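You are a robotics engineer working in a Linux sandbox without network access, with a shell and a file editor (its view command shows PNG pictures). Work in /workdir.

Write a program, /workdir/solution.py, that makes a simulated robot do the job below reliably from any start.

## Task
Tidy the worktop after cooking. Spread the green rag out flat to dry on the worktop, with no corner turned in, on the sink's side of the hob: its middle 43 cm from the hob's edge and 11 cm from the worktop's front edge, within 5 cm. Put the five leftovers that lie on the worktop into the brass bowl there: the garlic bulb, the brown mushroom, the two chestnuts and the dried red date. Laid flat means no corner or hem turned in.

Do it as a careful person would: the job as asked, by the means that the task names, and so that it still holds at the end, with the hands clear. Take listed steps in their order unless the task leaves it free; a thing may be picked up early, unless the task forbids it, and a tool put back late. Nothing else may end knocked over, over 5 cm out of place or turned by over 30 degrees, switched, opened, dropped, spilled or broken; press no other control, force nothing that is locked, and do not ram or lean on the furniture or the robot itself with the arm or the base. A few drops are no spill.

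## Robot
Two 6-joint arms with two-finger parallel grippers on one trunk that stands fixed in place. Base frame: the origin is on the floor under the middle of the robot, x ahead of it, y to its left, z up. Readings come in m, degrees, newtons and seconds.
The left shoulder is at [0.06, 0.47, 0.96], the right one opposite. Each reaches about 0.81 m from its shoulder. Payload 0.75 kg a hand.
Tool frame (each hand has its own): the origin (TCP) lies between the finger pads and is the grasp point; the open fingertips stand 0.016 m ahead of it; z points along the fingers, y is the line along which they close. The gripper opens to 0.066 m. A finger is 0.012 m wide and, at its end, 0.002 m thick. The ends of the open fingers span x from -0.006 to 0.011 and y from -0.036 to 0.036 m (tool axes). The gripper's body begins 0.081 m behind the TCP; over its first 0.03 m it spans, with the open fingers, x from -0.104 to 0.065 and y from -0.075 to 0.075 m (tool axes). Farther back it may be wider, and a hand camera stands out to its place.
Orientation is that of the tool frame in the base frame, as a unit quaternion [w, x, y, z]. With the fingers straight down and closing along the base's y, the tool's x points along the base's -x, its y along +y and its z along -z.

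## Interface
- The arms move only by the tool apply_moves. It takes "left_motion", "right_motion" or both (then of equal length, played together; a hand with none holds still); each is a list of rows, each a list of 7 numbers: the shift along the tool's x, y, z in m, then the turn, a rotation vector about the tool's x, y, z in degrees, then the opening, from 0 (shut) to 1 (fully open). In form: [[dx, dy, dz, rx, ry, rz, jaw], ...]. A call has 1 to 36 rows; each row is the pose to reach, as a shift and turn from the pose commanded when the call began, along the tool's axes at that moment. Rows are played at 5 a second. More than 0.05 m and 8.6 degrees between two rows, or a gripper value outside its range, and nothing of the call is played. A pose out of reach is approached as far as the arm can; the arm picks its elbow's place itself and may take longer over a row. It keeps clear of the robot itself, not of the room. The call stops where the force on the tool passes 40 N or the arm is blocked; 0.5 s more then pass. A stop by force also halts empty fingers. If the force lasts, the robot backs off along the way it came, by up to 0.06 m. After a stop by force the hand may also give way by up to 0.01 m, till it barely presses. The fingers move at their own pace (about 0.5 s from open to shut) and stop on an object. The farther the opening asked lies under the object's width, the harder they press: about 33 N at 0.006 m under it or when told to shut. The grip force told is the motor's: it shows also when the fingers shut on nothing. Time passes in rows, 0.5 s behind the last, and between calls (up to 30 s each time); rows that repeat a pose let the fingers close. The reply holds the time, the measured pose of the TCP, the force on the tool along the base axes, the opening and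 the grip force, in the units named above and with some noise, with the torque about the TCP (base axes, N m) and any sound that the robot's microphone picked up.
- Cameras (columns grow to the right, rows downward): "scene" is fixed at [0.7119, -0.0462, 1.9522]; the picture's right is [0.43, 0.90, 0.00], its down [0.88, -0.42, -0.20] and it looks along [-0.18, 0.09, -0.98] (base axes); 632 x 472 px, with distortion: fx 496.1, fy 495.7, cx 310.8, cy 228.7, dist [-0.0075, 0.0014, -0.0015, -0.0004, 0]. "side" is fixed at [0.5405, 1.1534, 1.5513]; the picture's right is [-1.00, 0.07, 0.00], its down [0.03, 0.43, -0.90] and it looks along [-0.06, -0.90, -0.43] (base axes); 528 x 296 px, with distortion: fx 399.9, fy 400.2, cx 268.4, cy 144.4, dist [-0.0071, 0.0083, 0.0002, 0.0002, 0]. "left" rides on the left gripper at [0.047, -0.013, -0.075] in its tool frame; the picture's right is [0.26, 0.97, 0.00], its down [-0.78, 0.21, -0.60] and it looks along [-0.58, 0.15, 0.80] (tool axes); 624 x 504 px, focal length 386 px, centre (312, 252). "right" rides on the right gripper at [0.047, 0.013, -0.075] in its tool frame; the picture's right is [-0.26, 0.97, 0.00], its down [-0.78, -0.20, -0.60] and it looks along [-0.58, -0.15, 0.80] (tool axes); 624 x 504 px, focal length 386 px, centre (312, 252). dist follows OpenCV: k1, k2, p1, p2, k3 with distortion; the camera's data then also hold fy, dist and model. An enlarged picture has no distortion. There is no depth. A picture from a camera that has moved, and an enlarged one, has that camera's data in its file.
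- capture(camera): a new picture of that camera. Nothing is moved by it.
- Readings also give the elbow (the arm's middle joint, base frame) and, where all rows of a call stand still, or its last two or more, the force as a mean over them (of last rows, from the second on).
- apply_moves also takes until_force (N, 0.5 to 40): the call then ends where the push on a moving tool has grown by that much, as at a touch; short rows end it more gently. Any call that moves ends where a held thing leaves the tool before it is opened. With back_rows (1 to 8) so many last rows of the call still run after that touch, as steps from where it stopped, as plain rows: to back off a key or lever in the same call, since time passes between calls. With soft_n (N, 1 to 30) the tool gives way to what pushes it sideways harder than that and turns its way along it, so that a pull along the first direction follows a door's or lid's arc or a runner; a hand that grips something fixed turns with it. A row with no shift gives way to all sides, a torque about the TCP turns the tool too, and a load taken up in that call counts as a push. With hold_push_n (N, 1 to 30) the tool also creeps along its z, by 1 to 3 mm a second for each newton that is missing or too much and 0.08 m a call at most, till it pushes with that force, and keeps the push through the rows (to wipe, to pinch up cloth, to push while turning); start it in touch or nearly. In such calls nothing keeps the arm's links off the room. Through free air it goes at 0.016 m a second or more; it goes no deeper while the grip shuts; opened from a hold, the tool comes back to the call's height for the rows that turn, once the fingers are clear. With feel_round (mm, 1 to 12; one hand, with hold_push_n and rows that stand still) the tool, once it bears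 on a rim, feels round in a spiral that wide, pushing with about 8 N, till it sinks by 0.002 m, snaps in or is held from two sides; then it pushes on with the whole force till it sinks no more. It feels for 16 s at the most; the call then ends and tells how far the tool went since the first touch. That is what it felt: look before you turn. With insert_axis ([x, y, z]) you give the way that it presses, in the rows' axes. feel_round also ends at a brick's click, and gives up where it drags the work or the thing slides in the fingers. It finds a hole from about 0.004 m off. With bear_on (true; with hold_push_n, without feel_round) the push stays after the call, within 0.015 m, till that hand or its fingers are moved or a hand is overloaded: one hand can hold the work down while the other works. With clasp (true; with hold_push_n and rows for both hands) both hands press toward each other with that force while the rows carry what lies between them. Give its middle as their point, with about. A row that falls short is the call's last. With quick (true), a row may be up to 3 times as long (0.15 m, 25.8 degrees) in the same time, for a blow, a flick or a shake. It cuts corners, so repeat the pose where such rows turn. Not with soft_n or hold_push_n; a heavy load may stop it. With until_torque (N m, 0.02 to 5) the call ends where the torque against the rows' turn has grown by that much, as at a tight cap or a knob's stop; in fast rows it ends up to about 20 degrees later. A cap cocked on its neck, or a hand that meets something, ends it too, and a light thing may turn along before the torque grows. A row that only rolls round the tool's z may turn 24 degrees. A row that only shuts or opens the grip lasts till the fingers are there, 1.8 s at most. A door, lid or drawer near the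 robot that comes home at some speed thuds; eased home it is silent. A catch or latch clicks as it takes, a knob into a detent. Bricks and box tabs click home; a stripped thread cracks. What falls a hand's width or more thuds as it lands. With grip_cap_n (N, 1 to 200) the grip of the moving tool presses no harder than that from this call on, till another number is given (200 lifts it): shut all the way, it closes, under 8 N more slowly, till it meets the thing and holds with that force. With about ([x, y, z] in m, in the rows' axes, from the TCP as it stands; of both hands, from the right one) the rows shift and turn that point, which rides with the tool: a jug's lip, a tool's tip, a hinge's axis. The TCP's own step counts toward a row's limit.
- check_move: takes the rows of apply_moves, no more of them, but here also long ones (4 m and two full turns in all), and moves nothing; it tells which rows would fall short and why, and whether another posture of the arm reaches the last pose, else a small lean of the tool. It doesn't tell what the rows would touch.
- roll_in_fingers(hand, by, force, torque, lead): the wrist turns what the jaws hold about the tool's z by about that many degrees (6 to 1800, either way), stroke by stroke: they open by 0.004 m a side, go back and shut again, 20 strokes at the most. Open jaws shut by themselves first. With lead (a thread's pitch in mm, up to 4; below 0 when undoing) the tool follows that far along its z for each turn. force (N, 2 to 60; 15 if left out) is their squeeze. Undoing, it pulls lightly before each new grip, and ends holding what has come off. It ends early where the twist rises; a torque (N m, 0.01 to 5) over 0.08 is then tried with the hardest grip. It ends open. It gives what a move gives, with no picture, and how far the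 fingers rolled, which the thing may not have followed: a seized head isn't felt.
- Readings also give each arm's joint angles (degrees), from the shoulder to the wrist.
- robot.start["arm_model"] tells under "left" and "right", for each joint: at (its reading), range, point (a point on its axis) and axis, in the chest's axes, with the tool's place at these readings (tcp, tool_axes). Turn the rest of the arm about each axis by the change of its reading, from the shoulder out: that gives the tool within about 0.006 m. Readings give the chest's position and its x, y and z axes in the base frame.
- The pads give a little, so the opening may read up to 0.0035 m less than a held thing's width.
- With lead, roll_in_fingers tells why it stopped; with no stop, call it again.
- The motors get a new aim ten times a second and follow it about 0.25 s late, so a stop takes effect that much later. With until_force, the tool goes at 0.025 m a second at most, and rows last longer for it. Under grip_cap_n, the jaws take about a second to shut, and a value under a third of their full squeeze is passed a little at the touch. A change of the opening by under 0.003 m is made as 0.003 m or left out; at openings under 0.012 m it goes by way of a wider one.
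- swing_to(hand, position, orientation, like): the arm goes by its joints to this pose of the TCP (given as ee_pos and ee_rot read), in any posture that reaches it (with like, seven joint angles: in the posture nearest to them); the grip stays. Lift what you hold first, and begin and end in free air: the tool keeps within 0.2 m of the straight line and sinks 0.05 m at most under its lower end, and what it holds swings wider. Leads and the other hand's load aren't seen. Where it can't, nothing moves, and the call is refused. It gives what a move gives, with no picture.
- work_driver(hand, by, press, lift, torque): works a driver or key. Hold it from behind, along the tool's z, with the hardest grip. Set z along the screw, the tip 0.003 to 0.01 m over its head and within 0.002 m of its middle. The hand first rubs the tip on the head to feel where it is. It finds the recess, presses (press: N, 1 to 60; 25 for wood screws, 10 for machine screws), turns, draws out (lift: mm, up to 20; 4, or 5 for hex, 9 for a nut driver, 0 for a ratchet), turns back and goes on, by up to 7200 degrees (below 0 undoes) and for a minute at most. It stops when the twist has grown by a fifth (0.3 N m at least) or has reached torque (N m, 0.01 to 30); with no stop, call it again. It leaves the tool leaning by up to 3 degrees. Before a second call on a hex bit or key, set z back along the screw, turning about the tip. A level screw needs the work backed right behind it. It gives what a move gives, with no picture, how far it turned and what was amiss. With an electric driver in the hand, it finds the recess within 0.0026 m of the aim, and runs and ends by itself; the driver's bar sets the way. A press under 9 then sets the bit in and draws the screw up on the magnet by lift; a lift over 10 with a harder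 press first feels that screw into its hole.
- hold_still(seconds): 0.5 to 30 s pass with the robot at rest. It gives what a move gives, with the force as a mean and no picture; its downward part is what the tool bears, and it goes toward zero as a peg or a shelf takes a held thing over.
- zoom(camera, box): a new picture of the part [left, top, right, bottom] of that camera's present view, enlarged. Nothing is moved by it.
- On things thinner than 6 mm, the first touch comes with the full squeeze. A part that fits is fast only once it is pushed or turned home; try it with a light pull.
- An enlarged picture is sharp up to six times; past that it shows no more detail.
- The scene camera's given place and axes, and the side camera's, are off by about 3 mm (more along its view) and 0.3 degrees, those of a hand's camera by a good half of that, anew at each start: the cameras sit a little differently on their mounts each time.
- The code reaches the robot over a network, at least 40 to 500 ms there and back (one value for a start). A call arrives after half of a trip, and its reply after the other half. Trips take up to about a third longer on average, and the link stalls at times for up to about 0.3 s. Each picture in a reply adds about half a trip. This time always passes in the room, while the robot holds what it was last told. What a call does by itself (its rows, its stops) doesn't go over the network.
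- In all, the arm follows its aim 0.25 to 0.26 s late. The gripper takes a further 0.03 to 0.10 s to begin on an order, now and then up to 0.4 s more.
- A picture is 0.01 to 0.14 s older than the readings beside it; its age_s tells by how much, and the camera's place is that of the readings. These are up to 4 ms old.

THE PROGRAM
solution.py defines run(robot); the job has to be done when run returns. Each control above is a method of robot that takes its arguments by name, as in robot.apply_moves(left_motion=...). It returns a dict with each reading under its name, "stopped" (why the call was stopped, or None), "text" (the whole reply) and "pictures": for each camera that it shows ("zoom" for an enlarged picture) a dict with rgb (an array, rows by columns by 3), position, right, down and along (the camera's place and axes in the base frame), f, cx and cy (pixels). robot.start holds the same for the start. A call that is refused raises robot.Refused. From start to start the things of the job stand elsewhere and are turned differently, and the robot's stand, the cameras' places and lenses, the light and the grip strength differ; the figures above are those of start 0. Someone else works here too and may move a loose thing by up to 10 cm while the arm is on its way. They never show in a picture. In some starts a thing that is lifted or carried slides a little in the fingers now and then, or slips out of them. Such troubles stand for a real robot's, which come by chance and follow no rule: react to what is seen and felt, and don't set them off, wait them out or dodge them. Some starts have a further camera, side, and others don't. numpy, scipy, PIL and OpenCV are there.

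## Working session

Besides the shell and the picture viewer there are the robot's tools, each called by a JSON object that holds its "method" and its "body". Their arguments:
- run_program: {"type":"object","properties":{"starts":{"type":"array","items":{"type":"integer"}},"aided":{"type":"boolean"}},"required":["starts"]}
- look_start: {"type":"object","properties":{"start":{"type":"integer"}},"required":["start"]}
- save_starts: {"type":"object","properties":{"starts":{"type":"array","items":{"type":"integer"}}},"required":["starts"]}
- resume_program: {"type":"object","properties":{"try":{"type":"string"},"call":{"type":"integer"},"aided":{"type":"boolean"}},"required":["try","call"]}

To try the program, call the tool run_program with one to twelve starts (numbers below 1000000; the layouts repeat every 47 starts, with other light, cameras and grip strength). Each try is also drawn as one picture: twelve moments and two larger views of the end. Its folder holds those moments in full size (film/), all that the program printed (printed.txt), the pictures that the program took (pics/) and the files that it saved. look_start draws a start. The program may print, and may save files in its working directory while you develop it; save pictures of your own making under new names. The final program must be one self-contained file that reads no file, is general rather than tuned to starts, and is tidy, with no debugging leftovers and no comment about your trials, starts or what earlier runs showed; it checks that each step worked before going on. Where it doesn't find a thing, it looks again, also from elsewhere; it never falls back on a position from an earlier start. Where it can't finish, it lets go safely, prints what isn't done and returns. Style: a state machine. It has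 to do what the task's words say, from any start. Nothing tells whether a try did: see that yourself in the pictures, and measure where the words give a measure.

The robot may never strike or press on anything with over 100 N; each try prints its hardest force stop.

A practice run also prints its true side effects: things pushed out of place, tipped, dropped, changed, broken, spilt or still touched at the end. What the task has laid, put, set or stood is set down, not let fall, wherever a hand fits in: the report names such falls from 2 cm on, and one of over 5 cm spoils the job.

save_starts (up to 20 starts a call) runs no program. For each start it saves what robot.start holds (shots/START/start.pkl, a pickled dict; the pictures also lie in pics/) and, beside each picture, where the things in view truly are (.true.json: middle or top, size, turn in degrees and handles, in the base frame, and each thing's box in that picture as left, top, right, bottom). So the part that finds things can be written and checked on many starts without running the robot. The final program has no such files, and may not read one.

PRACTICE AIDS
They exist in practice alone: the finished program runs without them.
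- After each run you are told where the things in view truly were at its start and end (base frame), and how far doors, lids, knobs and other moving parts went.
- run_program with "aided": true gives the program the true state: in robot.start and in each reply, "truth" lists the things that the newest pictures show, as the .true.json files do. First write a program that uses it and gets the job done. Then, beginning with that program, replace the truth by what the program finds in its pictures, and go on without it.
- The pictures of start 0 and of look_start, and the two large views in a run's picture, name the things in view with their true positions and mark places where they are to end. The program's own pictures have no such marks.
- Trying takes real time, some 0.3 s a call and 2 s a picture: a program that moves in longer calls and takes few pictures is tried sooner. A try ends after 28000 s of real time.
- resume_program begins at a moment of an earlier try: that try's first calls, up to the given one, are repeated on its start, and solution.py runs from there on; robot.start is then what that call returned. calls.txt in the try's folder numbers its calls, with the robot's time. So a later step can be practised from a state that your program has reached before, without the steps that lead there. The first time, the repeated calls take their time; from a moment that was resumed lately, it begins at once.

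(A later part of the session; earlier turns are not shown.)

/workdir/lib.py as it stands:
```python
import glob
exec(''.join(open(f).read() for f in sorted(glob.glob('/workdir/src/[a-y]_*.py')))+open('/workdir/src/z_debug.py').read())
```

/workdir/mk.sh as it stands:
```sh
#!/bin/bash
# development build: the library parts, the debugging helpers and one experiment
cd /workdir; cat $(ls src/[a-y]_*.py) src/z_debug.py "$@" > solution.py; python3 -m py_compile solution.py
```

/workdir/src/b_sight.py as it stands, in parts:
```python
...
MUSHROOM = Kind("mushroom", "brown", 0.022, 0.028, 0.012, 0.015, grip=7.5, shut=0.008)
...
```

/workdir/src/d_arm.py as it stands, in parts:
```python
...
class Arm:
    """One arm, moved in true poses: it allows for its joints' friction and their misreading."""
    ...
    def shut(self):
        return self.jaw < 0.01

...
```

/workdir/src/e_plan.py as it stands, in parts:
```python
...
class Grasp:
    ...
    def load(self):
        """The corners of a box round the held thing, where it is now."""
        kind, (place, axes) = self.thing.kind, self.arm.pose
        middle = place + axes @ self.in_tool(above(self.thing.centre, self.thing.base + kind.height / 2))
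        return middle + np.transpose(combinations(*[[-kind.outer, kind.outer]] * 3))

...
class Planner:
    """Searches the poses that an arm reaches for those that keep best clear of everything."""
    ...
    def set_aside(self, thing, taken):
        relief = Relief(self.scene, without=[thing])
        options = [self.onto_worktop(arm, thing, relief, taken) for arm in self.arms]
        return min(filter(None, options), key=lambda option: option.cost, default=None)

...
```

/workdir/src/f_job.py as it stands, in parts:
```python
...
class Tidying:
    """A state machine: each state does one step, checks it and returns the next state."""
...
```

```bash
cd /workdir && cat src/f_job.py src/z_debug.py
```

```text
# ---------------------------------------------------------------- the job, state by state

def backed_off(pose, distance):
    """The pose drawn back along the way between straight up and the line of the fingers."""
    way = UP - pose[1][:, 2]
    return pose[0] + distance * way / length(way), pose[1]


class Tidying:
    """A state machine: each state does one step, checks it and returns the next state."""

    MOST_STATES, MOST_STOPS, MOST_SLIDES = 170, 12, 6

    def __init__(self, robot):
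        self.robot = robot
        self.arms = [Arm(robot, hand) for hand in HANDS]
        self.worktop = self.sheet = self.scene = self.speckles = None
        self.slide = self.transfer = self.missed = None
        self.delivered, self.slides = Counter(), 0
        self.failures, self.spotted, self.sought = [], [], []

    def run(self):
        state, stops = self.begin, 0
        for _ in range(self.MOST_STATES):
            DEBUG("STATE", state.__name__)
            try:
                state = state()
            except (Halted, self.robot.Refused) as stop:
                print(f"Stopped in {state.__name__}: {stop}")
                state, stops = self.recover, stops + 1
            if state is None or stops > self.MOST_STOPS:
                break
        if state is not None:
            self.break_off()
        undone = self.undone()
        print("Not done: " + "; ".join(undone) + "." if undone else "The rag is laid out and the leftovers are in the bowl.")

    # States

    def begin(self):
        for arm in self.arms:
            self.arm = arm
            arm.rest()
        return self.find_worktop

    def find_worktop(self):
        for camera in ("scene", "scene", "side"):
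            if camera in self.robot.start["pictures"]:
                try:
                    self.worktop = Worktop(self.robot.capture(camera=camera)["pictures"][camera])
                except NotSeen as unseen:
                    print(f"The {camera} camera doesn't show {unseen}.")
                    continue
                corners = self.worktop.area((-0.04, 0.33), (-0.08, 0.8))
                self.sheet = Sheet(corners.min(axis=0), corners.max(axis=0))
                return self.survey
        return None

    def survey(self):
        pictures = [self.robot.capture(camera="scene")["pictures"]["scene"]]
        for start in (-0.02, 0.23, 0.48):
            pixels = project(pictures[0], above(self.worktop.area((-0.025, 0.25), (start, start + 0.27)), 0))
            area = np.clip([pixels.min(axis=0), pixels.max(axis=0)], 0, pictures[0]["rgb"].shape[1::-1])
            pictures.append(self.robot.zoom(camera="scene", box=area.astype(int).ravel().tolist())["pictures"]["zoom"])
        self.scene, self.speckles = Scene(self.worktop, self.sheet, pictures), SpeckleMap(self.sheet, pictures)
        self.spotted = [thing for thing in self.spotted if self.scene.adopt(thing)]
        SHOW(self.scene, pictures)
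        # What lies on the worktop isn't in the bowl, whatever was let go there.
        self.delivered &= Counter({kind: kind.count for kind in LEFTOVERS}) - self.counted()
        for arm in self.arms:
            if arm.sighted_at is None:
                arm.look(self.speckles)
        return self.search if set(self.missing()) - set(self.sought) else self.decide

    def search(self):
        """Looks with the hands' cameras for what the scene camera doesn't show."""
        for from_hob in (0.08, 0.22, 0.36, 0.5, 0.64):
            lookout = above(self.worktop.place(-0.06, from_hob), 0.2), tool_axes(bearing(self.worktop.inward), 0)
            arm = min(self.arms, key=lambda arm: arm.distance(lookout[0]))
            if arm is not self.arm:
                self.arm.rest()
            self.arm = arm
            arm.move(lookout, pace=0.04, jaw=FULL_OPENING)
            picture = arm.look(self.speckles)
            for thing in Scene(self.worktop, self.sheet, [picture]).things:
                if thing.kind in self.missing() and in_full_view(thing, picture) and self.scene.adopt(thing):
                    self.spotted.append(thing)
                    DEBUG("spotted", thing.kind.name, thing.centre.round(3), length(np.array(sides(thing.outline))).round(3))
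            if not self.missing():
                break
        self.sought = self.missing()
        self.arm.rest()
        return self.survey

    def decide(self):
        if self.scene.bowl is None:
            return None
        planner = Planner(self.scene, self.arms, self.failures)
        self.slide = self.transfer = None
        if self.scene.rag and self.slides < self.MOST_SLIDES and self.rag_miss() > (0.015 if self.slides < 3 else 0.03):
            self.slide = planner.next_slide()
        if self.slide:
            in_the_way = planner.in_the_way(self.slide.laid)
            if not in_the_way:
                return self.slide_rag
            self.transfer = planner.set_aside(in_the_way[0], planner.swept(self.slide.laid))
        self.transfer = self.transfer or planner.next_transfer()
        return self.pick if self.transfer else None

    def slide_rag(self):
        """Presses two fingertips on the rag and draws it along; the next survey tells where it got to."""
        slide, self.arm = self.slide, self.slide.arm
        DEBUG("PLAN slide", self.arm.hand, slide.start[0].round(3), slide.end[0].round(3), "tilt", np.degrees(np.arccos(-slide.end[1][2, 2])).round())
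        # The soft arm presses by aiming under the rag, a little deeper at each further go.
        press = 0.015 + 0.001 * self.slides
        self.slides += 1
        if self.approach(self.scene.rag, slide.start, Planner.PRESS_OPENING):
            self.arm.move(slide.start, raised(slide.start, -press), pace=0.005, touching=True)
            DEBUG("press miss", ((self.arm.pose[0] - slide.start[0]) * 1000).round(1))
            self.arm.move(raised(slide.end, -press), pace=0.008, touching=True)
            DEBUG("slide miss", ((self.arm.pose[0] - slide.end[0]) * 1000).round(1))
        return self.withdraw

    def pick(self):
        grasp, self.arm = self.transfer.grasp, self.transfer.grasp.arm
        DEBUG("PLAN", grasp.thing.kind.name, self.arm.hand, "bowl" if self.transfer.into_bowl else "worktop", "at", grasp.pose[0].round(3), "yaw", round(grasp.yaw), "tilt", grasp.tilt, "width", round(grasp.width, 3), "open", round(grasp.opening, 3), "cost", round(grasp.cost, 1), round(self.transfer.cost, 1), "release", self.transfer.release[0].round(3), "tilt", np.degrees(np.arccos(-self.transfer.release[1][2, 2])).round())
        self.arm.reach = max(EASY_STRETCH, self.arm.posture(*grasp.pose)[0])
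        self.failures.append(grasp)
        if not self.approach(grasp.thing, grasp.pose, grasp.opening):
            self.failures.pop()
            return self.withdraw
        if self.arm.settle(grasp.pose, 0.002) > 0.007:
            print(f"The fingers don't get down round the {grasp.thing.kind.name}.")
            return self.withdraw
        self.arm.grip(grasp.thing.kind.shut, grip_cap_n=grasp.thing.kind.grip)
        if not self.arm.holds():
            print(f"The {grasp.thing.kind.name} isn't between the fingers.")
            return self.recover
        self.failures.pop()
        grasp.pose, grasp.width = self.arm.pose, self.arm.opening + 0.002
        return self.carry

    def carry(self):
        arm, grasp, release = self.arm, self.transfer.grasp, self.transfer.release
        points = np.vstack([hand_points(grasp.width), grasp.in_tool(grasp.thing.underside())])
        lowest = (release[0] + points @ release[1].T)[:, 2].min() - TOP
        goal = raised(release, max(0.012, (BOWL.height + 0.008 - lowest) * self.transfer.into_bowl))
        # The way leads in from the front edge at once, so that nothing is carried over the drop.
        (place,), (axes,) = between(arm.pose, release, [0.3])
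        inward = max(0.0, (0.075 if self.transfer.into_bowl else 0.04) - self.worktop.measured(place[:2])[0])
        via = arm.within_reach(above(place[:2] + inward * self.worktop.inward, 0.02), axes), axes
        relief = Relief(self.scene, without=[grasp.thing])
        arm.move(*relief.route([arm.pose, via, (above(goal[0][:2], 0.02), goal[1])], points, 0.012), goal, pace=0.02)
        return self.place if arm.holds() and length(arm.pose[0] - goal[0]) < 0.025 else self.recover

    def place(self):
        arm, transfer = self.arm, self.transfer
        picture = arm.look(self.speckles)
        if transfer.into_bowl and not still_there(self.scene.bowl, picture, transfer.grasp.load()):
            print("The bowl isn't where it was.")
            return self.recover
        arm.move(raised(transfer.release, 0.008), pace=0.01)
        if arm.settle(transfer.release, 0.006) > 0.02 or not arm.holds():
            return self.recover
        arm.grip(transfer.grasp.loosened)
        self.delivered[transfer.grasp.thing.kind] += transfer.into_bowl
        self.transfer = None
        return self.withdraw

    def recover(self):
        """After a step that failed: takes a held thing back to where it lay, or frees the hand."""
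        transfer, self.transfer = self.transfer, None
        if transfer and self.arm.holds() and transfer.release is not transfer.grasp.pose:
            self.failures.append(transfer.grasp)
            self.transfer = Transfer(transfer.grasp, transfer.grasp.pose, False, 0.0)
            return self.carry
        if transfer and self.arm.shut and length(self.arm.pose[0][:2] - self.scene.bowl.centre) < BOWL.outer:
            self.delivered[transfer.grasp.thing.kind] += 1
        self.let_go()
        return self.withdraw

    def withdraw(self):
        self.park()
        return self.survey if self.worktop else self.begin

    # Steps that states share

    def approach(self, thing, pose, jaw):
        """Takes the hand close to a pose at a thing, unless its camera shows that the thing has gone."""
        if thing in self.spotted:
            self.spotted.remove(thing)
        lookout = backed_off(pose, 0.07)
        route = Relief(self.scene).route([self.arm.pose, lookout], hand_points(jaw), 0.02)
        self.arm.move(*route, lookout, pace=0.04, jaw=jaw)
        picture, missed, self.missed = self.arm.look(self.speckles), self.missed, None
        # A thing that was missed here, and then seen here again from above, hasn't gone.
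        if not (missed and thing.lies_like(missed)) and not still_there(thing, picture):
            print(f"The {thing.kind.name} isn't where it was.")
            self.missed = thing
            return False
        self.arm.move(backed_off(pose, 0.03), backed_off(pose, 0.012), pace=0.012)
        return True

    def let_go(self):
        """Opens the hand, after lowering what it holds until that rests on something."""
        arm = self.arm
        place, axes = arm.pose
        if arm.holds() and self.worktop:
            inward = max(0.0, 0.03 - self.worktop.measured(place[:2])[0])
            for height in np.arange(place[2] - TOP, 0.012, -0.006):
                goal = above(place[:2] + inward * self.worktop.inward, height)
                arm.move((goal, axes), pace=0.01, touching=True)
                if arm.pose[0][2] - goal[2] > 0.007:
                    break
        if arm.shut:
            arm.grip(min(arm.opening + 0.012, FULL_OPENING))

    def park(self):
        arm = self.arm
        place, axes = backed_off(arm.pose, 0.03)
        clear = arm.within_reach(above(place[:2], max(0.09, place[2] - TOP + 0.01)), axes), axes
        arm.move(raised(arm.pose, 0.008), (place, axes), clear, pace=0.015)
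        arm.rest()

    def break_off(self):
        for step in (self.let_go, self.park):
            try:
                step()
            except (Halted, self.robot.Refused) as stop:
                print(f"Stopped in {step.__name__}: {stop}")

    # What is known

    def counted(self):
        return Counter(thing.kind for thing in self.scene.things)

    def missing(self):
        known = self.counted() + self.delivered
        return [kind for kind in (RAG, BOWL, *LEFTOVERS) if known[kind] < kind.count]

    def rag_miss(self):
        return length(self.scene.rag.centre - self.worktop.place(RAG_FROM_FRONT, RAG_FROM_HOB))

    def undone(self):
        if self.scene is None:
            return ["nothing is tidied"]
        undone = [f"a {kind.name} can't be found" for kind in self.missing()]
        undone += [f"a {thing.kind.name} still lies on the worktop" for thing in self.scene.loose]
        if self.scene.rag and self.rag_miss() > 0.045:
            undone.append(f"the rag lies {100 * self.rag_miss():.0f} cm from its place")
        if self.scene.rag and not lies_flat(self.scene.rag):
            undone.append("the rag doesn't lie flat")
        return undone


def run(robot):
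    Tidying(robot).run()


import pickle, os, traceback, time
np.set_printoptions(suppress=True, linewidth=220)
_LOG = []
def DEBUG(*a):
    if _LOG: print(*a, file=_LOG[0], flush=True)
    elif os.environ.get("DBG"): print(*a)
def draw(sc, pics, tag):
    im = np.clip(mosaic(sc.sheet, pics) * 200, 0, 255).astype(np.uint8)[:, :, ::-1].copy()
    def poly(o, c, h):
        o = o + (o - sc.eye[:2]) * h / (sc.eye[2] - TOP - h)
        cv2.polylines(im, [sc.sheet.index(o)[:, ::-1].astype(np.int32)], True, c, 1)
    for t in [sc.bowl, sc.rag] + sc.loose + sc.gathered:
        if t is not None:
            poly(t.outline, {'date': (255, 255, 0), 'chestnut': (0, 255, 255), 'mushroom': (255, 0, 0), 'garlic': (0, 0, 255)}.get(t.kind.name, (0, 255, 0)), t.base + t.kind.waist)
            if t.stem is not None: poly(circle(t.stem, .006), (0, 0, 255), STEM_TOP + t.base)
    poly(circle(sc.worktop.place(.11, .43), .004), (255, 0, 255), 0)
    im = im[::-1, ::-1][70:].copy(); cv2.putText(im, str(tag), (5, 25), 0, 0.9, (0, 0, 255), 2); return im
_N = [0]
def SHOW(sc, pics):
    if _LOG:
        cv2.imwrite(f"survey{_N[0]:02d}.jpg", draw(sc, pics, _N[0])); _N[0] += 1
        DEBUG("SURVEY", _N[0] - 1, "rag", sc.rag and (sc.worktop.measured(sc.rag.centre).round(3), length(np.array(sides(sc.rag.outline))).round(3)), "bowl", sc.bowl and sc.bowl.centre.round(3), [(t.kind.name, *t.centre.round(3).tolist()) for t in sc.loose], "in:", [t.kind.name for t in sc.gathered])
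class Rec:
    def __init__(s, robot):
        s.t0 = time.time(); s._r = robot; s.start = robot.start; s.Refused = robot.Refused; s.log = [("start", {}, robot.start)]
    def __getattr__(s, n):
        f = getattr(s._r, n)
        def g(**k):
            if len(s.log) > 700 or time.time() - s.t0 > 1500: raise SystemError("watchdog")
            r = f(**k); q = dict(r)
            q["pictures"] = {c: dict(p, rgb=cv2.imencode(".webp", p["rgb"], [cv2.IMWRITE_WEBP_QUALITY, 101])[1] if False else None) for c, p in r.get("pictures", {}).items()}
            s.log.append((n, k, q)); DEBUG(f"  [{len(s.log) - 1} {n}]") if n != "apply_moves" and n != "zoom" else None
            if n == "capture" and k["camera"] == "scene" and "truth" in r:
                DEBUG("TRUTH", [(t["name"].split()[-1], *t["centre"], t.get("tilt", t.get("lies_open"))) for t in r["truth"] if "centre" in t])
            return r
        return g
if "run" in globals():
    _run = run
    def run(robot):
        _LOG.append(open("debug.txt", "w")); rec = Rec(robot)
        try:
            import signal
            def boom(*a): raise SystemError("alarm")
            signal.signal(signal.SIGALRM, boom); signal.alarm(1600)
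        except Exception as e: DEBUG("no alarm", e)
        try: _run(rec)
        except Exception: DEBUG(traceback.format_exc()); raise
        finally: pickle.dump(rec.log, open("log.pkl", "wb"))
```

```bash
cd /workdir && cat src/b_sight.py src/c_speckles.py
```

```text
# ---------------------------------------------------------------- what lies where

@dataclass(frozen=True)
class Kind:
    """What a sort of thing is like; radii and heights in metres."""
    name: str
    colour: str
    inner: float            # radius of a disc that fits into its outline
    outer: float            # radius of one that holds it
    waist: float            # height at which it is widest
    height: float
    count: int = 1
    grip: float = 9         # newtons
    shut: float = 0.0       # the opening to ask for, which bounds the squeeze on a brittle thing


RAG = Kind("rag", "green", 0.05, 0.09, 0.002, 0.004)
BOWL = Kind("bowl", "brass", 0.062, 0.062, 0.056, 0.056)
DATE = Kind("date", "red", 0.009, 0.018, 0.008, 0.017)
MUSHROOM = Kind("mushroom", "brown", 0.022, 0.028, 0.012, 0.015, grip=7.5, shut=0.008)
CHESTNUT = Kind("chestnut", "maroon", 0.013, 0.021, 0.009, 0.019, count=2)
GARLIC = Kind("garlic", "pink", 0.020, 0.030, 0.017, 0.040)
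LEFTOVERS = (DATE, MUSHROOM, CHESTNUT, GARLIC)

RAG_FROM_HOB, RAG_FROM_FRONT = 0.43, 0.11
RAG_SIZE = (0.1, 0.147)
HOB_RIM, HOB_HEIGHT = 0.015, 0.018                      # of the frame round the hob's glass
STEM_RADIUS, STEM_TOP = 0.006, 0.034                    # of the mushroom, lying on its cap
BOWL_INSIDE = ([0.026, 0.038, 0.048, 0.054, 0.059], [0.006, 0.012, 0.024, 0.037, 0.056])   # radii, heights
HEAP_TOP = 0.024                                        # of small things in the bowl


@dataclass(eq=False)
class Thing:
    kind: Kind
    outline: np.ndarray
    base: float = 0.0       # height of what it rests on
    stem: np.ndarray = None

    @property
    def centre(self):
        return centroid(self.outline)

    def lies_like(self, other):
        return self.kind is other.kind and length(self.centre - other.centre) < 0.008

    def moved(self, centre, turn=0.0):
        def carried(points):
            return centre + (points - self.centre) @ heading([turn, turn + 90])

        return Thing(self.kind, carried(self.outline), stem=None if self.stem is None else carried(self.stem))

    def ring(self, beyond):
        """Points round its waist, this far beyond its outline."""
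        rays = traced(self.outline, 60) - self.centre
        return above(self.centre + rays * (1 + beyond / length(rays))[:, None], self.base + self.kind.waist)

    def underside(self):
        """Points on its lower half, taken as rounded."""
        rings = [(1.0, 1.0, 16), (0.9, 0.55, 16), (0.7, 0.25, 12), (0.35, 0.03, 6)]
        return np.vstack([above(self.centre + share * (traced(self.outline, count) - self.centre),
                                self.base + rise * self.kind.waist) for share, rise, count in rings])


class NotSeen(Exception):
    """Something that the job needs isn't in the pictures."""


def balanced(picture):
    """A picture's colours as shares of the worktop's white, with burnt-out channels made up."""
    smooth = blurred(picture["rgb"], 0.8)
    limit = 0.98 * np.percentile(smooth[::2, ::2], 99.9, axis=(0, 1))
    view, seen, _ = Sheet((0.52, -0.4), (0.8, 0.4), 0.002).view(picture, smooth)
    greenish = view @ [-0.59, 1, -0.59] > 0
    pale = view[seen & (view.min(axis=-1) > 0.68 * view.max(axis=-1)) & np.all(view < limit, axis=-1) & ~greenish]
    if len(pale) < 50:
        raise NotSeen("the worktop")
    white = np.median(pale[pale[:, 1] >= np.median(pale[:, 1])], axis=0)
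    shares = smooth / white
    return np.where(smooth > limit, shares.max(axis=-1, keepdims=True), shares)


def mosaic(sheet, pictures):
    """Balanced pictures from one place, seen from straight above; the sharpest prevails."""
    total, weights = 0.0, 1e-9
    for picture in pictures:
        view, seen, _ = sheet.view(picture, balanced(picture))
        weight = np.float32(picture["f"] / 500) ** 6 * seen[..., None]
        total, weights = total + weight * view, weights + weight
    return np.float32(total / weights)


def colour_masks(image, scale=1):
    """Where a balanced image, with about scale pixels to a millimetre, shows each colour of the job."""
    hue, saturation, value = cv2.split(cv2.cvtColor(image, cv2.COLOR_RGB2HSV))
    hue = (hue + 60) % 360 - 60
    pale = (saturation < 0.14) & (value > 0.35)
    # This mix of channels is blind to the speckles and to shadows, which are brownish.
    pinkness = blurred(image @ [1.0, -1.6, 0.6] / np.maximum(value, 0.2), 1)
    coded = np.uint8(128 + np.clip(1000 * pinkness * pale, -100, 100))[::scale, ::scale]
    around = cv2.resize(cv2.medianBlur(coded, 121), pale.shape[::-1]) / 1000 - 0.128

    def tint(first, last, least, most=1.0):
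        return (first <= hue) & (hue < last) & (least <= saturation) & (saturation <= most) & (value > 0.12)

    return {"green": tint(115, 195, 0.1, 0.45) & (value > 0.45),
            "brass": tint(28, 56, 0.48),
            "red": tint(-20, 5, 0.28),
            "maroon": tint(5, 21, 0.22),
            "brown": tint(21, 32, 0.22, 0.5),
            "warm": tint(-20, 45, 0.2),
            "redder than brass": (hue < 34) & (saturation > 0.2),
            "pink": pale & (pinkness - around > 0.022) & (-40 < hue) & (hue < 50),
            "pale": pale,
            "plain": pale & (value > 0.6),
            "cream": (saturation < 0.25) & (value > 0.75),
            "dark": (0 < value) & (value < 0.35)}


class Worktop:
    """The corner between the worktop's front edge and the hob's edge, with the ways from it."""

    def __init__(self, picture):
        sheet = Sheet((0.33, -0.7), (0.85, 0.7), 0.002)
        image = mosaic(sheet, [picture])
        self.find_front(sheet, image)
        self.find_hob(sheet, colour_masks(image))

    def find_front(self, sheet, image):
        """The straight line along which the floor gives way to something white."""
        whiteness = np.minimum(image.min(axis=-1), 1)
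        rise = np.clip(np.roll(whiteness, -1, axis=0) - np.roll(whiteness, 1, axis=0), -0.5, 0.5)
        rise *= ~grown(whiteness == 0, 3)
        offsets, lengths, turns = np.arange(0.37, 0.65, 0.001), np.arange(-0.45, 0.45, 0.004), np.arange(-15, 15, 0.1)
        scores = np.array([sheet.read(rise, np.c_[offsets, 0 * offsets][:, None] + np.outer(lengths, heading(90 + turn))).mean(axis=1)
                           for turn in turns])
        turn, offset = np.unravel_index(np.argmax(blurred(scores, 1)), scores.shape)
        if scores.max() < 0.06:
            raise NotSeen("the worktop's front edge")
        self.corner = np.array([offsets[offset], 0.0])
        self.inward, self.along = heading(turns[turn]), heading(90 + turns[turn])

    def find_hob(self, sheet, masks):
        """Seen from the bare stretch, the hob is the nearest band of dark glass."""
        lengths = np.arange(-0.7, 0.7, 0.002)
        strip = self.place(np.arange(0.07, 0.2, 0.004)[:, None], lengths[None, :])
        glass, bare = (opened(sheet.read(masks[colour], strip).mean(axis=0, keepdims=True) > 0.7, 6)[0]
                       for colour in ("dark", "plain"))
        if not (glass.any() and bare.any()):
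            raise NotSeen("the hob")
        middle = np.median(lengths[bare])
        edge = min(lengths[glass], key=lambda length: abs(length - middle))
        self.corner += self.along * edge
        self.along *= np.sign(middle - edge)
        self.corner += self.along * HOB_RIM

    def measured(self, xy):
        """How far places lie behind the front edge and from the hob."""
        return (xy - self.corner) @ np.array([self.inward, self.along]).T

    def place(self, depth, length):
        return self.corner + np.multiply.outer(depth, self.inward) + np.multiply.outer(length, self.along)

    def area(self, depths, lengths):
        return np.array([self.place(depth, length) for depth in depths for length in lengths])


class Scene:
    """The things that pictures taken from one place show on the worktop."""

    def __init__(self, worktop, sheet, pictures):
        self.worktop, self.sheet, self.eye = worktop, sheet, pictures[0]["position"]
        self.masks = colour_masks(mosaic(sheet, pictures))
        self.on_top = worktop.measured(sheet.xy)[..., 0] > 0
        self.bowl, bowl_mask = self.find_bowl()
        self.rag, rag_mask = self.find_rag()
        self.bare = largest(opened(closed(self.masks["plain"], 5) | grown(rag_mask | bowl_mask, 10), 10)) & self.on_top
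        zone = self.sheet.filled(hull(sheet.xy[self.bare])) & (depths(~self.bare) < 40)
        self.loose = self.find_leftovers(LEFTOVERS, grown(zone, 12) & ~grown(bowl_mask, 1), 0.0)
        # In the bowl the small things form a heap, on which the big ones rest.
        heap = opened(closed(opened(self.masks["redder than brass"] & (depths(bowl_mask) > 20), 1), 3), 4)
        self.heap = self.true_places(sheet.xy[heap], HEAP_TOP)
        self.gathered = self.find_leftovers((MUSHROOM, GARLIC), depths(bowl_mask) > 4, 0.75 * HEAP_TOP)
        for thing in self.loose:
            self.bare |= grown(sheet.filled(thing.outline), 12) & self.on_top

    @property
    def things(self):
        """All that stands on the worktop itself."""
        return [thing for thing in (self.bowl, self.rag, *self.loose) if thing is not None]

    def adopt(self, thing):
        """Takes in a thing that was seen from elsewhere, and tells whether it is new."""
        if any(other.kind is not RAG and length(other.centre - thing.centre) < other.kind.outer
               or other.kind is thing.kind and thing.kind.count == 1 for other in self.things):
            return False
        if thing.kind is BOWL:
            self.bowl = thing
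        elif thing.kind is RAG:
            self.rag = thing
        else:
            self.loose.append(thing)
        return True

    def true_places(self, xy, height):
        """Where points this high are, that seem to lie at these places of the worktop."""
        return xy + (self.eye[:2] - xy) * height / (self.eye[2] - TOP)

    def find_bowl(self):
        radius = BOWL.outer / (1 - BOWL.height / (self.eye[2] - TOP)) / self.sheet.cell
        reach = np.arange(-int(radius) - 6, int(radius) + 7)
        beyond = np.hypot(*np.meshgrid(reach, reach)) - radius
        inside, outside = (-6 < beyond) & (beyond < 0), (0 <= beyond) & (beyond < 5)
        index, score = best_match(self.masks["brass"], inside / inside.sum() - outside / outside.sum())
        if score < 0.35:
            return None, np.zeros_like(self.on_top)
        seen_at = self.sheet.place(index)
        bowl = Thing(BOWL, circle(self.true_places(seen_at, BOWL.height), BOWL.outer))
        return bowl, self.sheet.distances(seen_at) < radius * self.sheet.cell + 0.001

    def find_rag(self):
        mask = largest(opened(self.masks["green"], 3))
        if mask.sum() < 3000:
            return None, mask
        return Thing(RAG, self.true_places(hull(self.sheet.xy[mask]), RAG.height)), mask

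    def find_leftovers(self, kinds, zone, base):
        things, warm = [], opened(closed(self.masks["warm"] & self.on_top, 2), 3)
        for kind in kinds:
            # A wooden floor has the mushroom's colour.
            own = self.masks[kind.colour] & (self.on_top | (kind is not MUSHROOM or base > 0))
            for _ in range(kind.count):
                pattern = disc(round(kind.inner / self.sheet.cell))
                index, share = best_match(own & zone, pattern / pattern.sum())
                if share < 0.4:
                    break
                near = self.sheet.distances(self.sheet.place(index)) < kind.outer + 0.003
                body = largest(opened(closed((own | warm & (kind is CHESTNUT)) & near & zone, 3), 3))
                if body.sum() < 0.5 * pattern.sum():
                    break
                outline = hull(self.sheet.xy[grown(body, 1)])
                if length(sides(outline)[0]) < 1.4 * kind.inner:
                    break
                things.append(Thing(kind, self.true_places(outline, base + kind.waist), base))
                footprint = self.sheet.filled(outline)
                zone = zone & ~footprint
                if kind is MUSHROOM:
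                    things[-1].stem = self.find_stem(things[-1], footprint)
        return things

    def find_stem(self, mushroom, cap):
        """Where the stem stands, if it points up."""
        end = largest(opened(self.masks["cream"] & (depths(cap) > 4), 2))
        if end.sum() < 20:
            return None
        top = self.true_places(self.sheet.xy[end].mean(axis=0), mushroom.base + STEM_TOP)
        return (top + mushroom.centre) / 2 if np.linalg.norm(top - mushroom.centre) < 0.008 else None


def lies_flat(rag):
    """Whether the rag has its full size and fills the corners of the rectangle round it."""
    gaps = length(box(rag.outline)[:, None] - traced(rag.outline, 300)).min(axis=1)
    DEBUG("rag corner gaps", (gaps * 1000).round(1), length(np.array(sides(rag.outline))).round(3))
    return gaps.max() < 0.011 and np.all(length(np.array(sides(rag.outline))) > np.subtract(RAG_SIZE, 0.01))


def fingers_in(masks):
    return grown(opened(masks["dark"], 8), 4)


def in_full_view(thing, picture):
    """Whether neither the rim of a hand's picture nor the fingers cut off a part of a thing."""
    free = np.pad(~fingers_in(colour_masks(np.float32(balanced(picture)), 3))[1:-1, 1:-1], 1)
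    columns, rows = np.clip(project(picture, thing.ring(0.004)), 0, np.array(free.shape[::-1]) - 1).astype(int).T
    return free[rows, columns].mean() > 0.9


def still_there(thing, picture, load=None):
    """Whether a picture shows a thing just inside its outline, where neither the fingers nor their load hide it."""
    masks = colour_masks(np.float32(balanced(picture)), 3)
    own = masks[thing.kind.colour]
    if thing.kind not in (RAG, GARLIC):
        own = own | ~masks["pale"] & ~masks["dark"]
    hidden = fingers_in(masks)
    if load is not None:
        hidden |= cv2.fillConvexPoly(np.zeros(own.shape, np.uint8), np.int32(hull(project(picture, load))), 1) > 0
    pixels = project(picture, thing.ring(-0.009 if thing.kind is GARLIC else -0.005)).round().astype(int)
    columns, rows = pixels[np.all((pixels >= 0) & (pixels < own.shape[::-1]), axis=1)].T
    absent = (~closed(own, 6) & ~hidden)[rows, columns]
    DEBUG("still there", thing.kind.name, len(rows), "hidden", hidden[rows, columns].sum(), "absent", absent.sum())
    return absent.sum() <= 0.3 * len(rows)

# ---------------------------------------------------------------- where a hand truly is

class SpeckleMap:
    """The worktop's speckles as the scene camera sees them; locates a hand's camera on them."""

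    PATCH, STRIDE = 14, 14

    def __init__(self, sheet, pictures):
        self.sheet = sheet
        total, weights = 0.0, 1e-9
        for picture in pictures:
            view, seen, _ = sheet.view(picture, gray(picture))
            weight = (picture["f"] / 1000) ** 4
            total, weights = total + weight * self.speckles(view, seen), weights + weight * seen
        self.pattern = (total / weights).astype(np.float32)

    @staticmethod
    def speckles(view, seen):
        fine, coarse = (blurred(view * seen, s) / (blurred(seen, s) + 1e-4) for s in (1, 6))
        return (fine - coarse) / (coarse + 10) * seen

    def matches(self, picture, reach):
        """Points of the worktop and the pixels that show them, sought within reach cells."""
        image = blurred(gray(picture), 0.8)
        fingers = grown(opened(blurred(image, 2) < 0.4 * np.percentile(image, 85), 10), 4)
        view, seen, pixels = self.sheet.view(picture, image)
        rays = self.sheet.points - picture["position"]
        seen &= self.sheet.view(picture, fingers.astype(np.uint8))[0] == 0
        seen &= np.sum(rays ** 2, axis=-1) < 0.003 * picture["f"] * -rays[..., 2]
        pattern, half = self.speckles(view, seen), self.PATCH
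        whole = cv2.erode(seen.astype(np.uint8), np.ones((2 * half + 1,) * 2), borderValue=0)
        points, shown = [], []
        for i, j in np.argwhere(whole[::self.STRIDE, ::self.STRIDE]) * self.STRIDE:
            patch = pattern[i - half:i + half + 1, j - half:j + half + 1]
            if patch.std() < 0.015:
                continue
            a, b = max(0, i - half - reach), max(0, j - half - reach)
            area = self.pattern[a:i + half + reach + 1, b:j + half + reach + 1]
            score = cv2.matchTemplate(area, patch, cv2.TM_CCOEFF_NORMED)
            _, best, _, (v, u) = cv2.minMaxLoc(score)
            if best < 0.5 or not (0 < u < score.shape[0] - 1 and 0 < v < score.shape[1] - 1):
                continue
            before = np.array([score[u - 1, v], score[u, v - 1]])
            after = np.array([score[u + 1, v], score[u, v + 1]])
            peak = [a + half + u, b + half + v] + (after - before) / (4 * best - 2 * (before + after) + 1e-9)
            points.append(above(self.sheet.place(peak), 0.0))
            shown.append(pixels[i, j])
        return np.array(points), np.array(shown, float)

    @staticmethod
    def fitted(picture, points, pixels):
        sights = np.c_[(pixels - [picture["cx"], picture["cy"]]) / picture["f"], np.ones(len(pixels))]
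        sights = sights / np.linalg.norm(sights, axis=1, keepdims=True) @ camera_axes(picture).T

        def misses(change):
            rays = points - picture["position"] - change[:3]
            lengths = np.linalg.norm(rays, axis=1, keepdims=True)
            return ((sights @ rotation(change[3:]).T - rays / lengths) / (0.0004 / lengths + 0.001)).ravel()

        change = least_squares(misses, np.zeros(6), loss="cauchy", x_scale=[0.01] * 3 + [0.05] * 3).x
        return moved_camera(picture, picture["position"] + change[:3],
                            rotation(change[3:]) @ camera_axes(picture))

    def locate(self, picture, reach):
        """The picture with its camera's true pose, or None if the speckles don't match."""
        for reach, tolerance in ((reach, 8), (8, 3), (6, 2.5)):
            points, pixels = self.matches(picture, reach)
            if len(points) < 16:
                return None
            _, agree = cv2.findHomography(points[:, :2] * 1000, pixels, cv2.RANSAC, tolerance)
            if agree is None or agree.sum() < 12:
                return None
            before, agree = picture, agree.ravel() > 0
            picture = self.fitted(picture, points[agree], pixels[agree])
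            DEBUG("   locate", reach, len(points), agree.sum(), (length(picture["position"] - before["position"]) * 1000).round(1))
            if tolerance < 8 and length(picture["position"] - before["position"]) < 0.001:
                break
        return picture if agree.sum() >= max(30, 0.7 * len(points)) else None
```

```bash
cd /workdir && cat /tmp/exp_grip.py; cat t_plan.py; cat t_grip.py; cat show.sh; ls runs 2>/dev/null | tail -5; ls | head -50
```

```text
_decide, _begin = Tidying.decide, Tidying.begin
def _d(self):
    if getattr(self, "_did", 0): return None
    self._did = 1
    n = int(open("/tmp/counter").read()) if os.path.exists("/tmp/counter") else int(self.robot.start["pictures"]["scene"]["rgb"].sum())
    try: open("/tmp/counter", "w").write(str(n + 1))
    except Exception: pass
    object.__setattr__(MUSHROOM, "grip", 200)
    object.__setattr__(MUSHROOM, "shut", [0.0095, 0.009, 0.0086, 0.0082, 0.0078, 0.0074][n % 6])
    return _decide(self)
Tidying.decide = _d
_grip = Arm.grip
def _g(self, jaw, **k):
    _grip(self, jaw, **k); print("grip", round(jaw * 1000, 1), self.opening, self.squeeze)
Arm.grip = _g
Tidying.undone = lambda self: []
from lib import *
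import lib,json,sys,time,types
from t_see import see
lib.DEBUG=lambda *a:None
def show(T):
    g=T.grasp;R=T.release
    return f"{g.thing.kind.name[:1]}:{g.arm.hand[0]}{'B' if T.into_bowl else 'w'} t{g.tilt} s{g.arm.posture(*g.pose)[0]*1000-500:.0f} c{T.cost:.0f}"
for s in sys.argv[1:]:
    d=pickle.load(open(f'shots/{s}/start.pkl','rb'));sc=see([d['pictures']['scene']]);sc.gathered=[];sc.heap=sc.heap[:0]
    arms=[Arm(types.SimpleNamespace(start=d),h) for h in HANDS];t0=time.time();o=[]
    def do(T):
        o.append(show(T));g=T.grasp;th=g.thing;c=T.release[0]+T.release[1]@g.in_tool(above(th.centre,th.kind.waist))
        n=th.moved(c[:2],bearing(T.release[1][:,1])-90-g.yaw);sc.loose.remove(th)
        if T.into_bowl: n.base=max(.006,c[2]-TOP-th.kind.waist-.008);sc.gathered.append(n);o[-1]+=f' h{(c[2]-TOP-th.kind.waist)*1000:.0f}'
        else: sc.loose.append(n);o[-1]+=f' @{(sc.worktop.measured(c[:2])*1000).round().astype(int)}'
    for k in range(4):
        P=Planner(sc,arms,[]);S=P.next_slide()
        if S is None: o.append('NOSLIDE');break
        B=P.in_the_way(S.laid)
        if not B:
            tip=S.end[0]+S.end[1]@TIP
            o.append(f'rag t{np.degrees(np.arccos(-S.end[1][2,2])):.0f} press{((tip[:2]-S.laid.centre)*1000).round().astype(int)} sh{((sc.worktop.measured(S.laid.centre)-[.11,.43])*1000).round().astype(int)}');sc.rag=S.laid;break
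        T=P.set_aside(B[0],P.swept(S.laid))
        if T is None: o.append('NOASIDE');break
        do(T)
    for k in range(10):
        if not sc.loose: break
        T=Planner(sc,arms,[]).next_transfer()
        if T is None: o.append('STUCK '+str([t.kind.name for t in sc.loose]));break
        do(T)
    print(s,(sc.worktop.corner-[.473,-.342]).round(2),f'{time.time()-t0:.0f}s',' | '.join(o),flush=True)
import re,glob,sys,pickle
for f in sorted(sum([glob.glob(f'runs/{p}*/debug.txt') for p in sys.argv[2:]],[])):
    L=open(f).read().split('\n');on=False
    for l in L:
        if l.startswith('PLAN'):
            on=l.split()[1]==sys.argv[1];o=[]
            if on: m=re.search(r'tilt (\d+) width \S+ open (\S+)',l);head=f'{f[5:-10]} {l.split()[2][0]} t{m[1]} o{m[2]}';got=False
        elif on and l.startswith('grip'):
            w=l.split()
            if w[2]=='0.0': got=True;o.append(f'{float(w[-2])*1000:.1f}/{w[-1]}')
            else: print(head,' '.join(o));on=False
        elif on and got and l.startswith('move'):
            w=l.split();o.append(f'{float(w[-2])*1000:.1f}/{w[-1]}')
#!/bin/bash
grep -v '^   locate\|^move\|^  \[\|^STATE\|^still\|^look\|^rag corner' runs/$1/debug.txt | cut -c1-${2:-230} | head -${3:-70}
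021_start2
021_start237
021_start49
021_start61
021_start96
__pycache__
exp
geo.py
kin.py
lib.py
mk.sh
montage.py
pics
reg.py
runs
shots
show.sh
solution.py
src
start0
t_bowl.py
t_bowl2.py
t_col.py
t_col2.py
t_fr.py
t_fr2.py
t_fr3.py
t_fr4.py
t_grip.py
t_h.py
t_margin.py
t_mos.py
t_moved.py
t_pink.py
t_plan.py
t_reg.py
t_reg2.py
t_rel.py
t_see.py
t_shape.py
t_slide.py
t_stress.py
t_tips.py
t_w.py
t_wb.py
v
```

```bash
cd /workdir && cat > /tmp/exp_grip.py <<'EOF'

_decide = Tidying.decide
def _d(self):
    if getattr(self, "_did", 0): return None
    self._did = 1
    P = Planner(self.scene, self.arms, self.failures)
    th = [t for t in self.scene.loose if t.kind is MUSHROOM][0]
    self.transfer = P.set_aside(th, np.zeros_like(self.scene.bare))
    return self.pick if self.transfer else None
Tidying.decide = _d
_grip = Arm.grip
def _g(self, jaw, **k):
    if "grip_cap_n" not in k: return _grip(self, jaw, **k)
    out = []
    for cap in (200, 9):
        jaw = 0.0102
        for n in range(3):
            _grip(self, jaw, grip_cap_n=cap); out.append(f"{cap}:{jaw*1000:.1f}>{self.opening*1000:.1f}/{self.squeeze}")
            jaw = self.opening + 0.00008 * self.squeeze - 0.00018 * 8
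            if n < 2 or cap == 200: _grip(self, self.opening + 0.007)
    print(" ".join(out))
Arm.grip = _g
Tidying.undone = lambda self: []
EOF
sed -i 's/        return self.jaw < 0.01$/        return self.jaw < 0.011/' src/d_arm.py && ./mk.sh /tmp/exp_grip.py
```

```text
(no output)
```

{"method": "run_program", "body": {"starts": [307]}}

```text
start 307: the program ran to its end; ended at 33 s after 23 calls; force stops 0; side effects: shiitake broken; picture: runs/022_start307/film.png
truly, at the start (base frame, m): green rag middle [0.61, 0.299, 0.881], its own corners [[0.545, 0.359, 0.881], [0.578, 0.216, 0.881], [0.675, 0.24, 0.881], [0.641, 0.381, 0.881]], 100% lying open; worktop top [0.69, -0.1, 0.88], turned -90.0 degrees; dried jujube middle [0.535, -0.275, 0.888], turned -90.0 degrees; brass bowl middle [0.565, -0.114, 0.908], turned -90.0 degrees; garlic bulb middle [0.677, -0.192, 0.898], turned 72.0 degrees; shiitake mushroom middle [0.611, 0.052, 0.897], turned 157.0 degrees; chestnut middle [0.535, 0.075, 0.89], turned -90.0 degrees; chestnut middle [0.535, 0.13, 0.89], turned -90.0 degrees
truly, at the end (base frame, m): green rag middle [0.61, 0.299, 0.881], its own corners [[0.545, 0.359, 0.881], [0.578, 0.216, 0.881], [0.675, 0.24, 0.881], [0.641, 0.381, 0.881]], 100% lying open; worktop top [0.69, -0.1, 0.88], turned -90.0 degrees; dried jujube middle [0.535, -0.275, 0.888], turned -90.0 degrees; brass bowl middle [0.565, -0.114, 0.908], turned -90.0 degrees; garlic bulb middle [0.677, -0.192, 0.898], turned 72.0 degrees; shiitake mushroom middle [0.613, 0.053, 0.897], turned 159.0 degrees; chestnut middle [0.535, 0.075, 0.89], turned -90.0 degrees; chestnut middle [0.535, 0.13, 0.89], turned -90.0 degrees
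truly, parts that move: top kitchen drawer slides from 0 (shut) to 400 (open) mm: 0 at the start, 0 to 0 on the way, 0 at the end
Stopped in pick: stopped in row 3 (left hand): the held thing left the tool; the commanded pose is now the measured one
The rag is laid out and the leftovers are in the bowl.
```

```bash
cd /workdir && tail -12 runs/022_start307/debug.txt | cut -c1-400; tail -8 runs/022_start307/calls.txt | cut -c1-250
```

```text
grip left 0.0102 t 21.1 jaw 0.0108 2.5
grip left 0.0178 t 23.4 jaw 0.0178 0.1
STOPPED stopped in row 3 (left hand): the held thing left the tool; the commanded pose is now the measured one | TEXT t: 25.1 ; left_ee_pos: [0.6171, 0.0616, 0.9085] ; left_ee_rot: [0.333, 0.292, 0.888, -0.127] ; left_wrist_force: [6.5, -4.4, 2.4] ; left_mean force: [6.83, -4.73, 1.71] ; left_wrist_torque: [0.26, 0.26, -0.03] ; left_opening: 0.0092 ; left_finger_force: 0.5 ; left_joint angles: [35
STATE recover
grip left 0.0212 t 26.9 jaw 0.0213 0.1
STATE withdraw
move left 7 t 28.9 miss mm [-0.3  1.1  7.4] ways [-1 -1 -1 -1  1  1] travel [-0.1 -6.2 -0.1 -0.2  5.7  0.1] excess [ 0.17  0.84 -0.2   0.02 -0.08  0.15] J3 53.0 minJ5 38.0 F [2.0, -1.5, -8.4] jaw 0.0213 0.1
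move left 15 t 32.6 miss mm [-0.9  2.4 -1.1] ways [ 1 -1  1  1  1  1] travel [ 10.4 -54.3  47.5  -2.4  50.8  18.2] excess [-0.19  0.98 -1.15  0.49  1.   -0.08] J3 100.0 minJ5 45.0 F [10.0, -9.2, 5.2] jaw 0.0213 0.0
STATE survey
  [20 capture]
SURVEY 1 rag (array([0.087, 0.644]), array([0.101, 0.151], dtype=float32)) bowl [ 0.558 -0.115] [('date', 0.529, -0.277), ('mushroom', 0.606, 0.053), ('chestnut', 0.527, 0.131), ('chestnut', 0.527, 0.075), ('garlic', 0.671, -0.196)] in: []
STATE _d
16 25.1 s apply_moves
17 26.9 s apply_moves
18 28.9 s apply_moves
19 32.6 s apply_moves
20 32.7 s capture
21 32.9 s zoom
22 33.1 s zoom
23 33.3 s zoom
```

```bash
cd /workdir && ls runs/022_start307 runs/022_start307/film runs/022_start307/pics; cat runs/022_start307/printed.txt; python3 - <<'EOF'
import pickle
L=pickle.load(open('runs/022_start307/log.pkl','rb'))
for i,(n,k,r) in enumerate(L):
    if 11<=i<=17: print(i,n,{a:(b if a!='left_motion' else (len(b),round(b[-1][-1]*66,2))) for a,b in k.items()}, r['text'].replace('\n',' ; ')[:700],'\n')
EOF
```

```text
runs/022_start307:
calls.txt
debug.txt
film
film.png
log.pkl
pics
printed.txt
solution.py
survey00.jpg
survey01.jpg

runs/022_start307/film:
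00_0s.png
01_5s.png
02_5s.png
03_5s.png
04_6s.png
05_15s.png
06_21s.png
07_27s.png
08_33s.png
09_33s.png
10_33s.png
11_33s.png

runs/022_start307/pics:
000_left.json
000_left.png
000_right.json
000_right.png
000_scene.json
000_scene.png
000_side.json
000_side.png
004_scene.json
004_scene.png
005_scene.json
005_scene.png
006_zoom.json
006_zoom.png
007_zoom.json
007_zoom.png
008_zoom.json
008_zoom.png
009_left.json
009_left.png
010_right.json
010_right.png
013_left.json
013_left.png
025_scene.json
025_scene.png
026_zoom.json
026_zoom.png
027_zoom.json
027_zoom.png
028_zoom.json
028_zoom.png
Stopped in pick: stopped in row 3 (left hand): the held thing left the tool; the commanded pose is now the measured one
The rag is laid out and the leftovers are in the bowl.
11 capture {'camera': 'left'} taken 

12 apply_moves {'left_motion': (8, 36.0)} t: 18.0 ; left_ee_pos: [0.6137, 0.0664, 0.9227] ; left_ee_rot: [0.337, 0.296, 0.886, -0.12] ; left_wrist_force: [-16.2, 10.3, 1.4] ; left_wrist_torque: [0.29, 0.31, -0.03] ; left_opening: 0.0359 ; left_finger_force: 0.0 ; left_joint angles: [35.6, 45.9, 0.0, 54.6, 2.8, 37.7, -3.0] ; left_elbow: [0.269, 0.3199, 1.126] ; right_ee_pos: [0.2495, -0.251, 1.0787] ; right_ee_rot: [0.0, -0.256, 0.967, 0.001] ; right_wrist_force: [4.4, 4.6, 1.8] ; right_wrist_torque: [-0.1, 0.09, -0.03] ; right_opening: 0.0659 ; right_finger_force: 0.1 ; right_joint angles: [49.1, -13.1, 0.0, 100.7, 0.1, 92.5, 19.4] ; right_elbow: [0.0529, -0.4779, 1.2659] ; left joints allow a turn about the tool's z of: [170.0, -18 

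13 apply_moves {'left_motion': (5, 36.0)} t: 19.7 ; left_ee_pos: [0.6174, 0.0633, 0.9082] ; left_ee_rot: [0.333, 0.295, 0.887, -0.121] ; left_wrist_force: [-19.2, 14.2, 0.0] ; left_wrist_torque: [0.23, 0.12, -0.01] ; left_opening: 0.0359 ; left_finger_force: 0.1 ; left_joint angles: [35.6, 48.2, 0.0, 52.9, 3.0, 37.5, -3.0] ; left_elbow: [0.2739, 0.3169, 1.1151] ; right_ee_pos: [0.2494, -0.2511, 1.0788] ; right_ee_rot: [0.0, -0.256, 0.967, 0.001] ; right_wrist_force: [4.6, 5.3, 1.4] ; right_wrist_torque: [-0.06, 0.13, -0.03] ; right_opening: 0.0659 ; right_finger_force: 0.0 ; right_joint angles: [49.1, -13.2, 0.0, 100.7, 0.1, 92.5, 19.4] ; right_elbow: [0.0529, -0.4779, 1.2659] ; left joints allow a turn about the tool's z of: [170.0 

14 apply_moves {'left_motion': (3, 10.2), 'grip_cap_n': 200} t: 21.1 ; left_ee_pos: [0.6173, 0.0624, 0.9083] ; left_ee_rot: [0.334, 0.294, 0.887, -0.122] ; left_wrist_force: [-15.4, 10.7, 1.6] ; left_mean force: [-16.49, 11.43, 1.78] ; left_wrist_torque: [0.29, 0.26, -0.02] ; left_opening: 0.0108 ; left_finger_force: 2.5 ; left_joint angles: [35.6, 48.3, 0.0, 52.8, 3.2, 37.4, -3.0] ; left_elbow: [0.2739, 0.3169, 1.1151] ; right_ee_pos: [0.2494, -0.2511, 1.0788] ; right_ee_rot: [0.0, -0.256, 0.967, 0.001] ; right_wrist_force: [3.6, 4.9, 1.6] ; right_mean force: [3.79, 4.94, 1.7] ; right_wrist_torque: [-0.1, 0.06, -0.02] ; right_opening: 0.0659 ; right_finger_force: 0.0 ; right_joint angles: [49.1, -13.2, 0.0, 100.7, 0.1, 92.4, 19.4] ; right_elbow: [0.0 

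15 apply_moves {'left_motion': (3, 17.8)} t: 23.4 ; left_ee_pos: [0.6169, 0.0619, 0.9082] ; left_ee_rot: [0.333, 0.293, 0.888, -0.125] ; left_wrist_force: [6.7, -4.9, 1.8] ; left_mean force: [6.17, -4.82, 1.34] ; left_wrist_torque: [0.3, 0.27, -0.03] ; left_opening: 0.0178 ; left_finger_force: 0.1 ; left_joint angles: [35.6, 48.3, 0.0, 52.9, 3.6, 37.3, -3.0] ; left_elbow: [0.2739, 0.3169, 1.1151] ; right_ee_pos: [0.2494, -0.2512, 1.0789] ; right_ee_rot: [0.0, -0.256, 0.967, 0.001] ; right_wrist_force: [4.2, 4.2, 1.0] ; right_mean force: [3.43, 4.8, 1.02] ; right_wrist_torque: [-0.06, 0.05, -0.03] ; right_opening: 0.0659 ; right_finger_force: 0.0 ; right_joint angles: [49.1, -13.2, 0.0, 100.8, 0.1, 92.4, 19.4] ; right_elbow: [0.0529, 

16 apply_moves {'left_motion': (3, 9.56), 'grip_cap_n': 200} t: 25.1 ; left_ee_pos: [0.6171, 0.0616, 0.9085] ; left_ee_rot: [0.333, 0.292, 0.888, -0.127] ; left_wrist_force: [6.5, -4.4, 2.4] ; left_mean force: [6.83, -4.73, 1.71] ; left_wrist_torque: [0.26, 0.26, -0.03] ; left_opening: 0.0092 ; left_finger_force: 0.5 ; left_joint angles: [35.6, 48.2, 0.0, 52.9, 3.8, 37.3, -3.0] ; left_elbow: [0.2739, 0.3169, 1.1151] ; right_ee_pos: [0.2494, -0.2512, 1.079] ; right_ee_rot: [0.001, -0.256, 0.967, 0.001] ; right_wrist_force: [2.8, 2.8, 4.2] ; right_mean force: [3.08, 4.44, 0.98] ; right_wrist_torque: [-0.28, 0.22, 0.0] ; right_opening: 0.0659 ; right_finger_force: 0.1 ; right_joint angles: [49.1, -13.2, 0.0, 100.8, 0.1, 92.4, 19.4] ; right_elbow: [0.0529 

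17 apply_moves {'left_motion': (3, 21.2)} t: 26.9 ; left_ee_pos: [0.6169, 0.0612, 0.9086] ; left_ee_rot: [0.333, 0.29, 0.888, -0.128] ; left_wrist_force: [6.2, -4.1, 2.1] ; left_mean force: [6.55, -4.79, 1.52] ; left_wrist_torque: [0.26, 0.28, -0.02] ; left_opening: 0.0213 ; left_finger_force: 0.1 ; left_joint angles: [35.6, 48.2, 0.0, 52.9, 4.0, 37.2, -3.0] ; left_elbow: [0.2739, 0.3169, 1.1151] ; right_ee_pos: [0.2493, -0.2513, 1.0788] ; right_ee_rot: [0.0, -0.256, 0.967, 0.001] ; right_wrist_force: [2.7, 1.9, 3.2] ; right_mean force: [2.14, 2.29, 3.21] ; right_wrist_torque: [-0.22, 0.18, 0.0] ; right_opening: 0.0659 ; right_finger_force: 0.0 ; right_joint angles: [49.1, -13.2, 0.0, 100.8, 0.1, 92.4, 19.4] ; right_elbow: [0.0529,  
```

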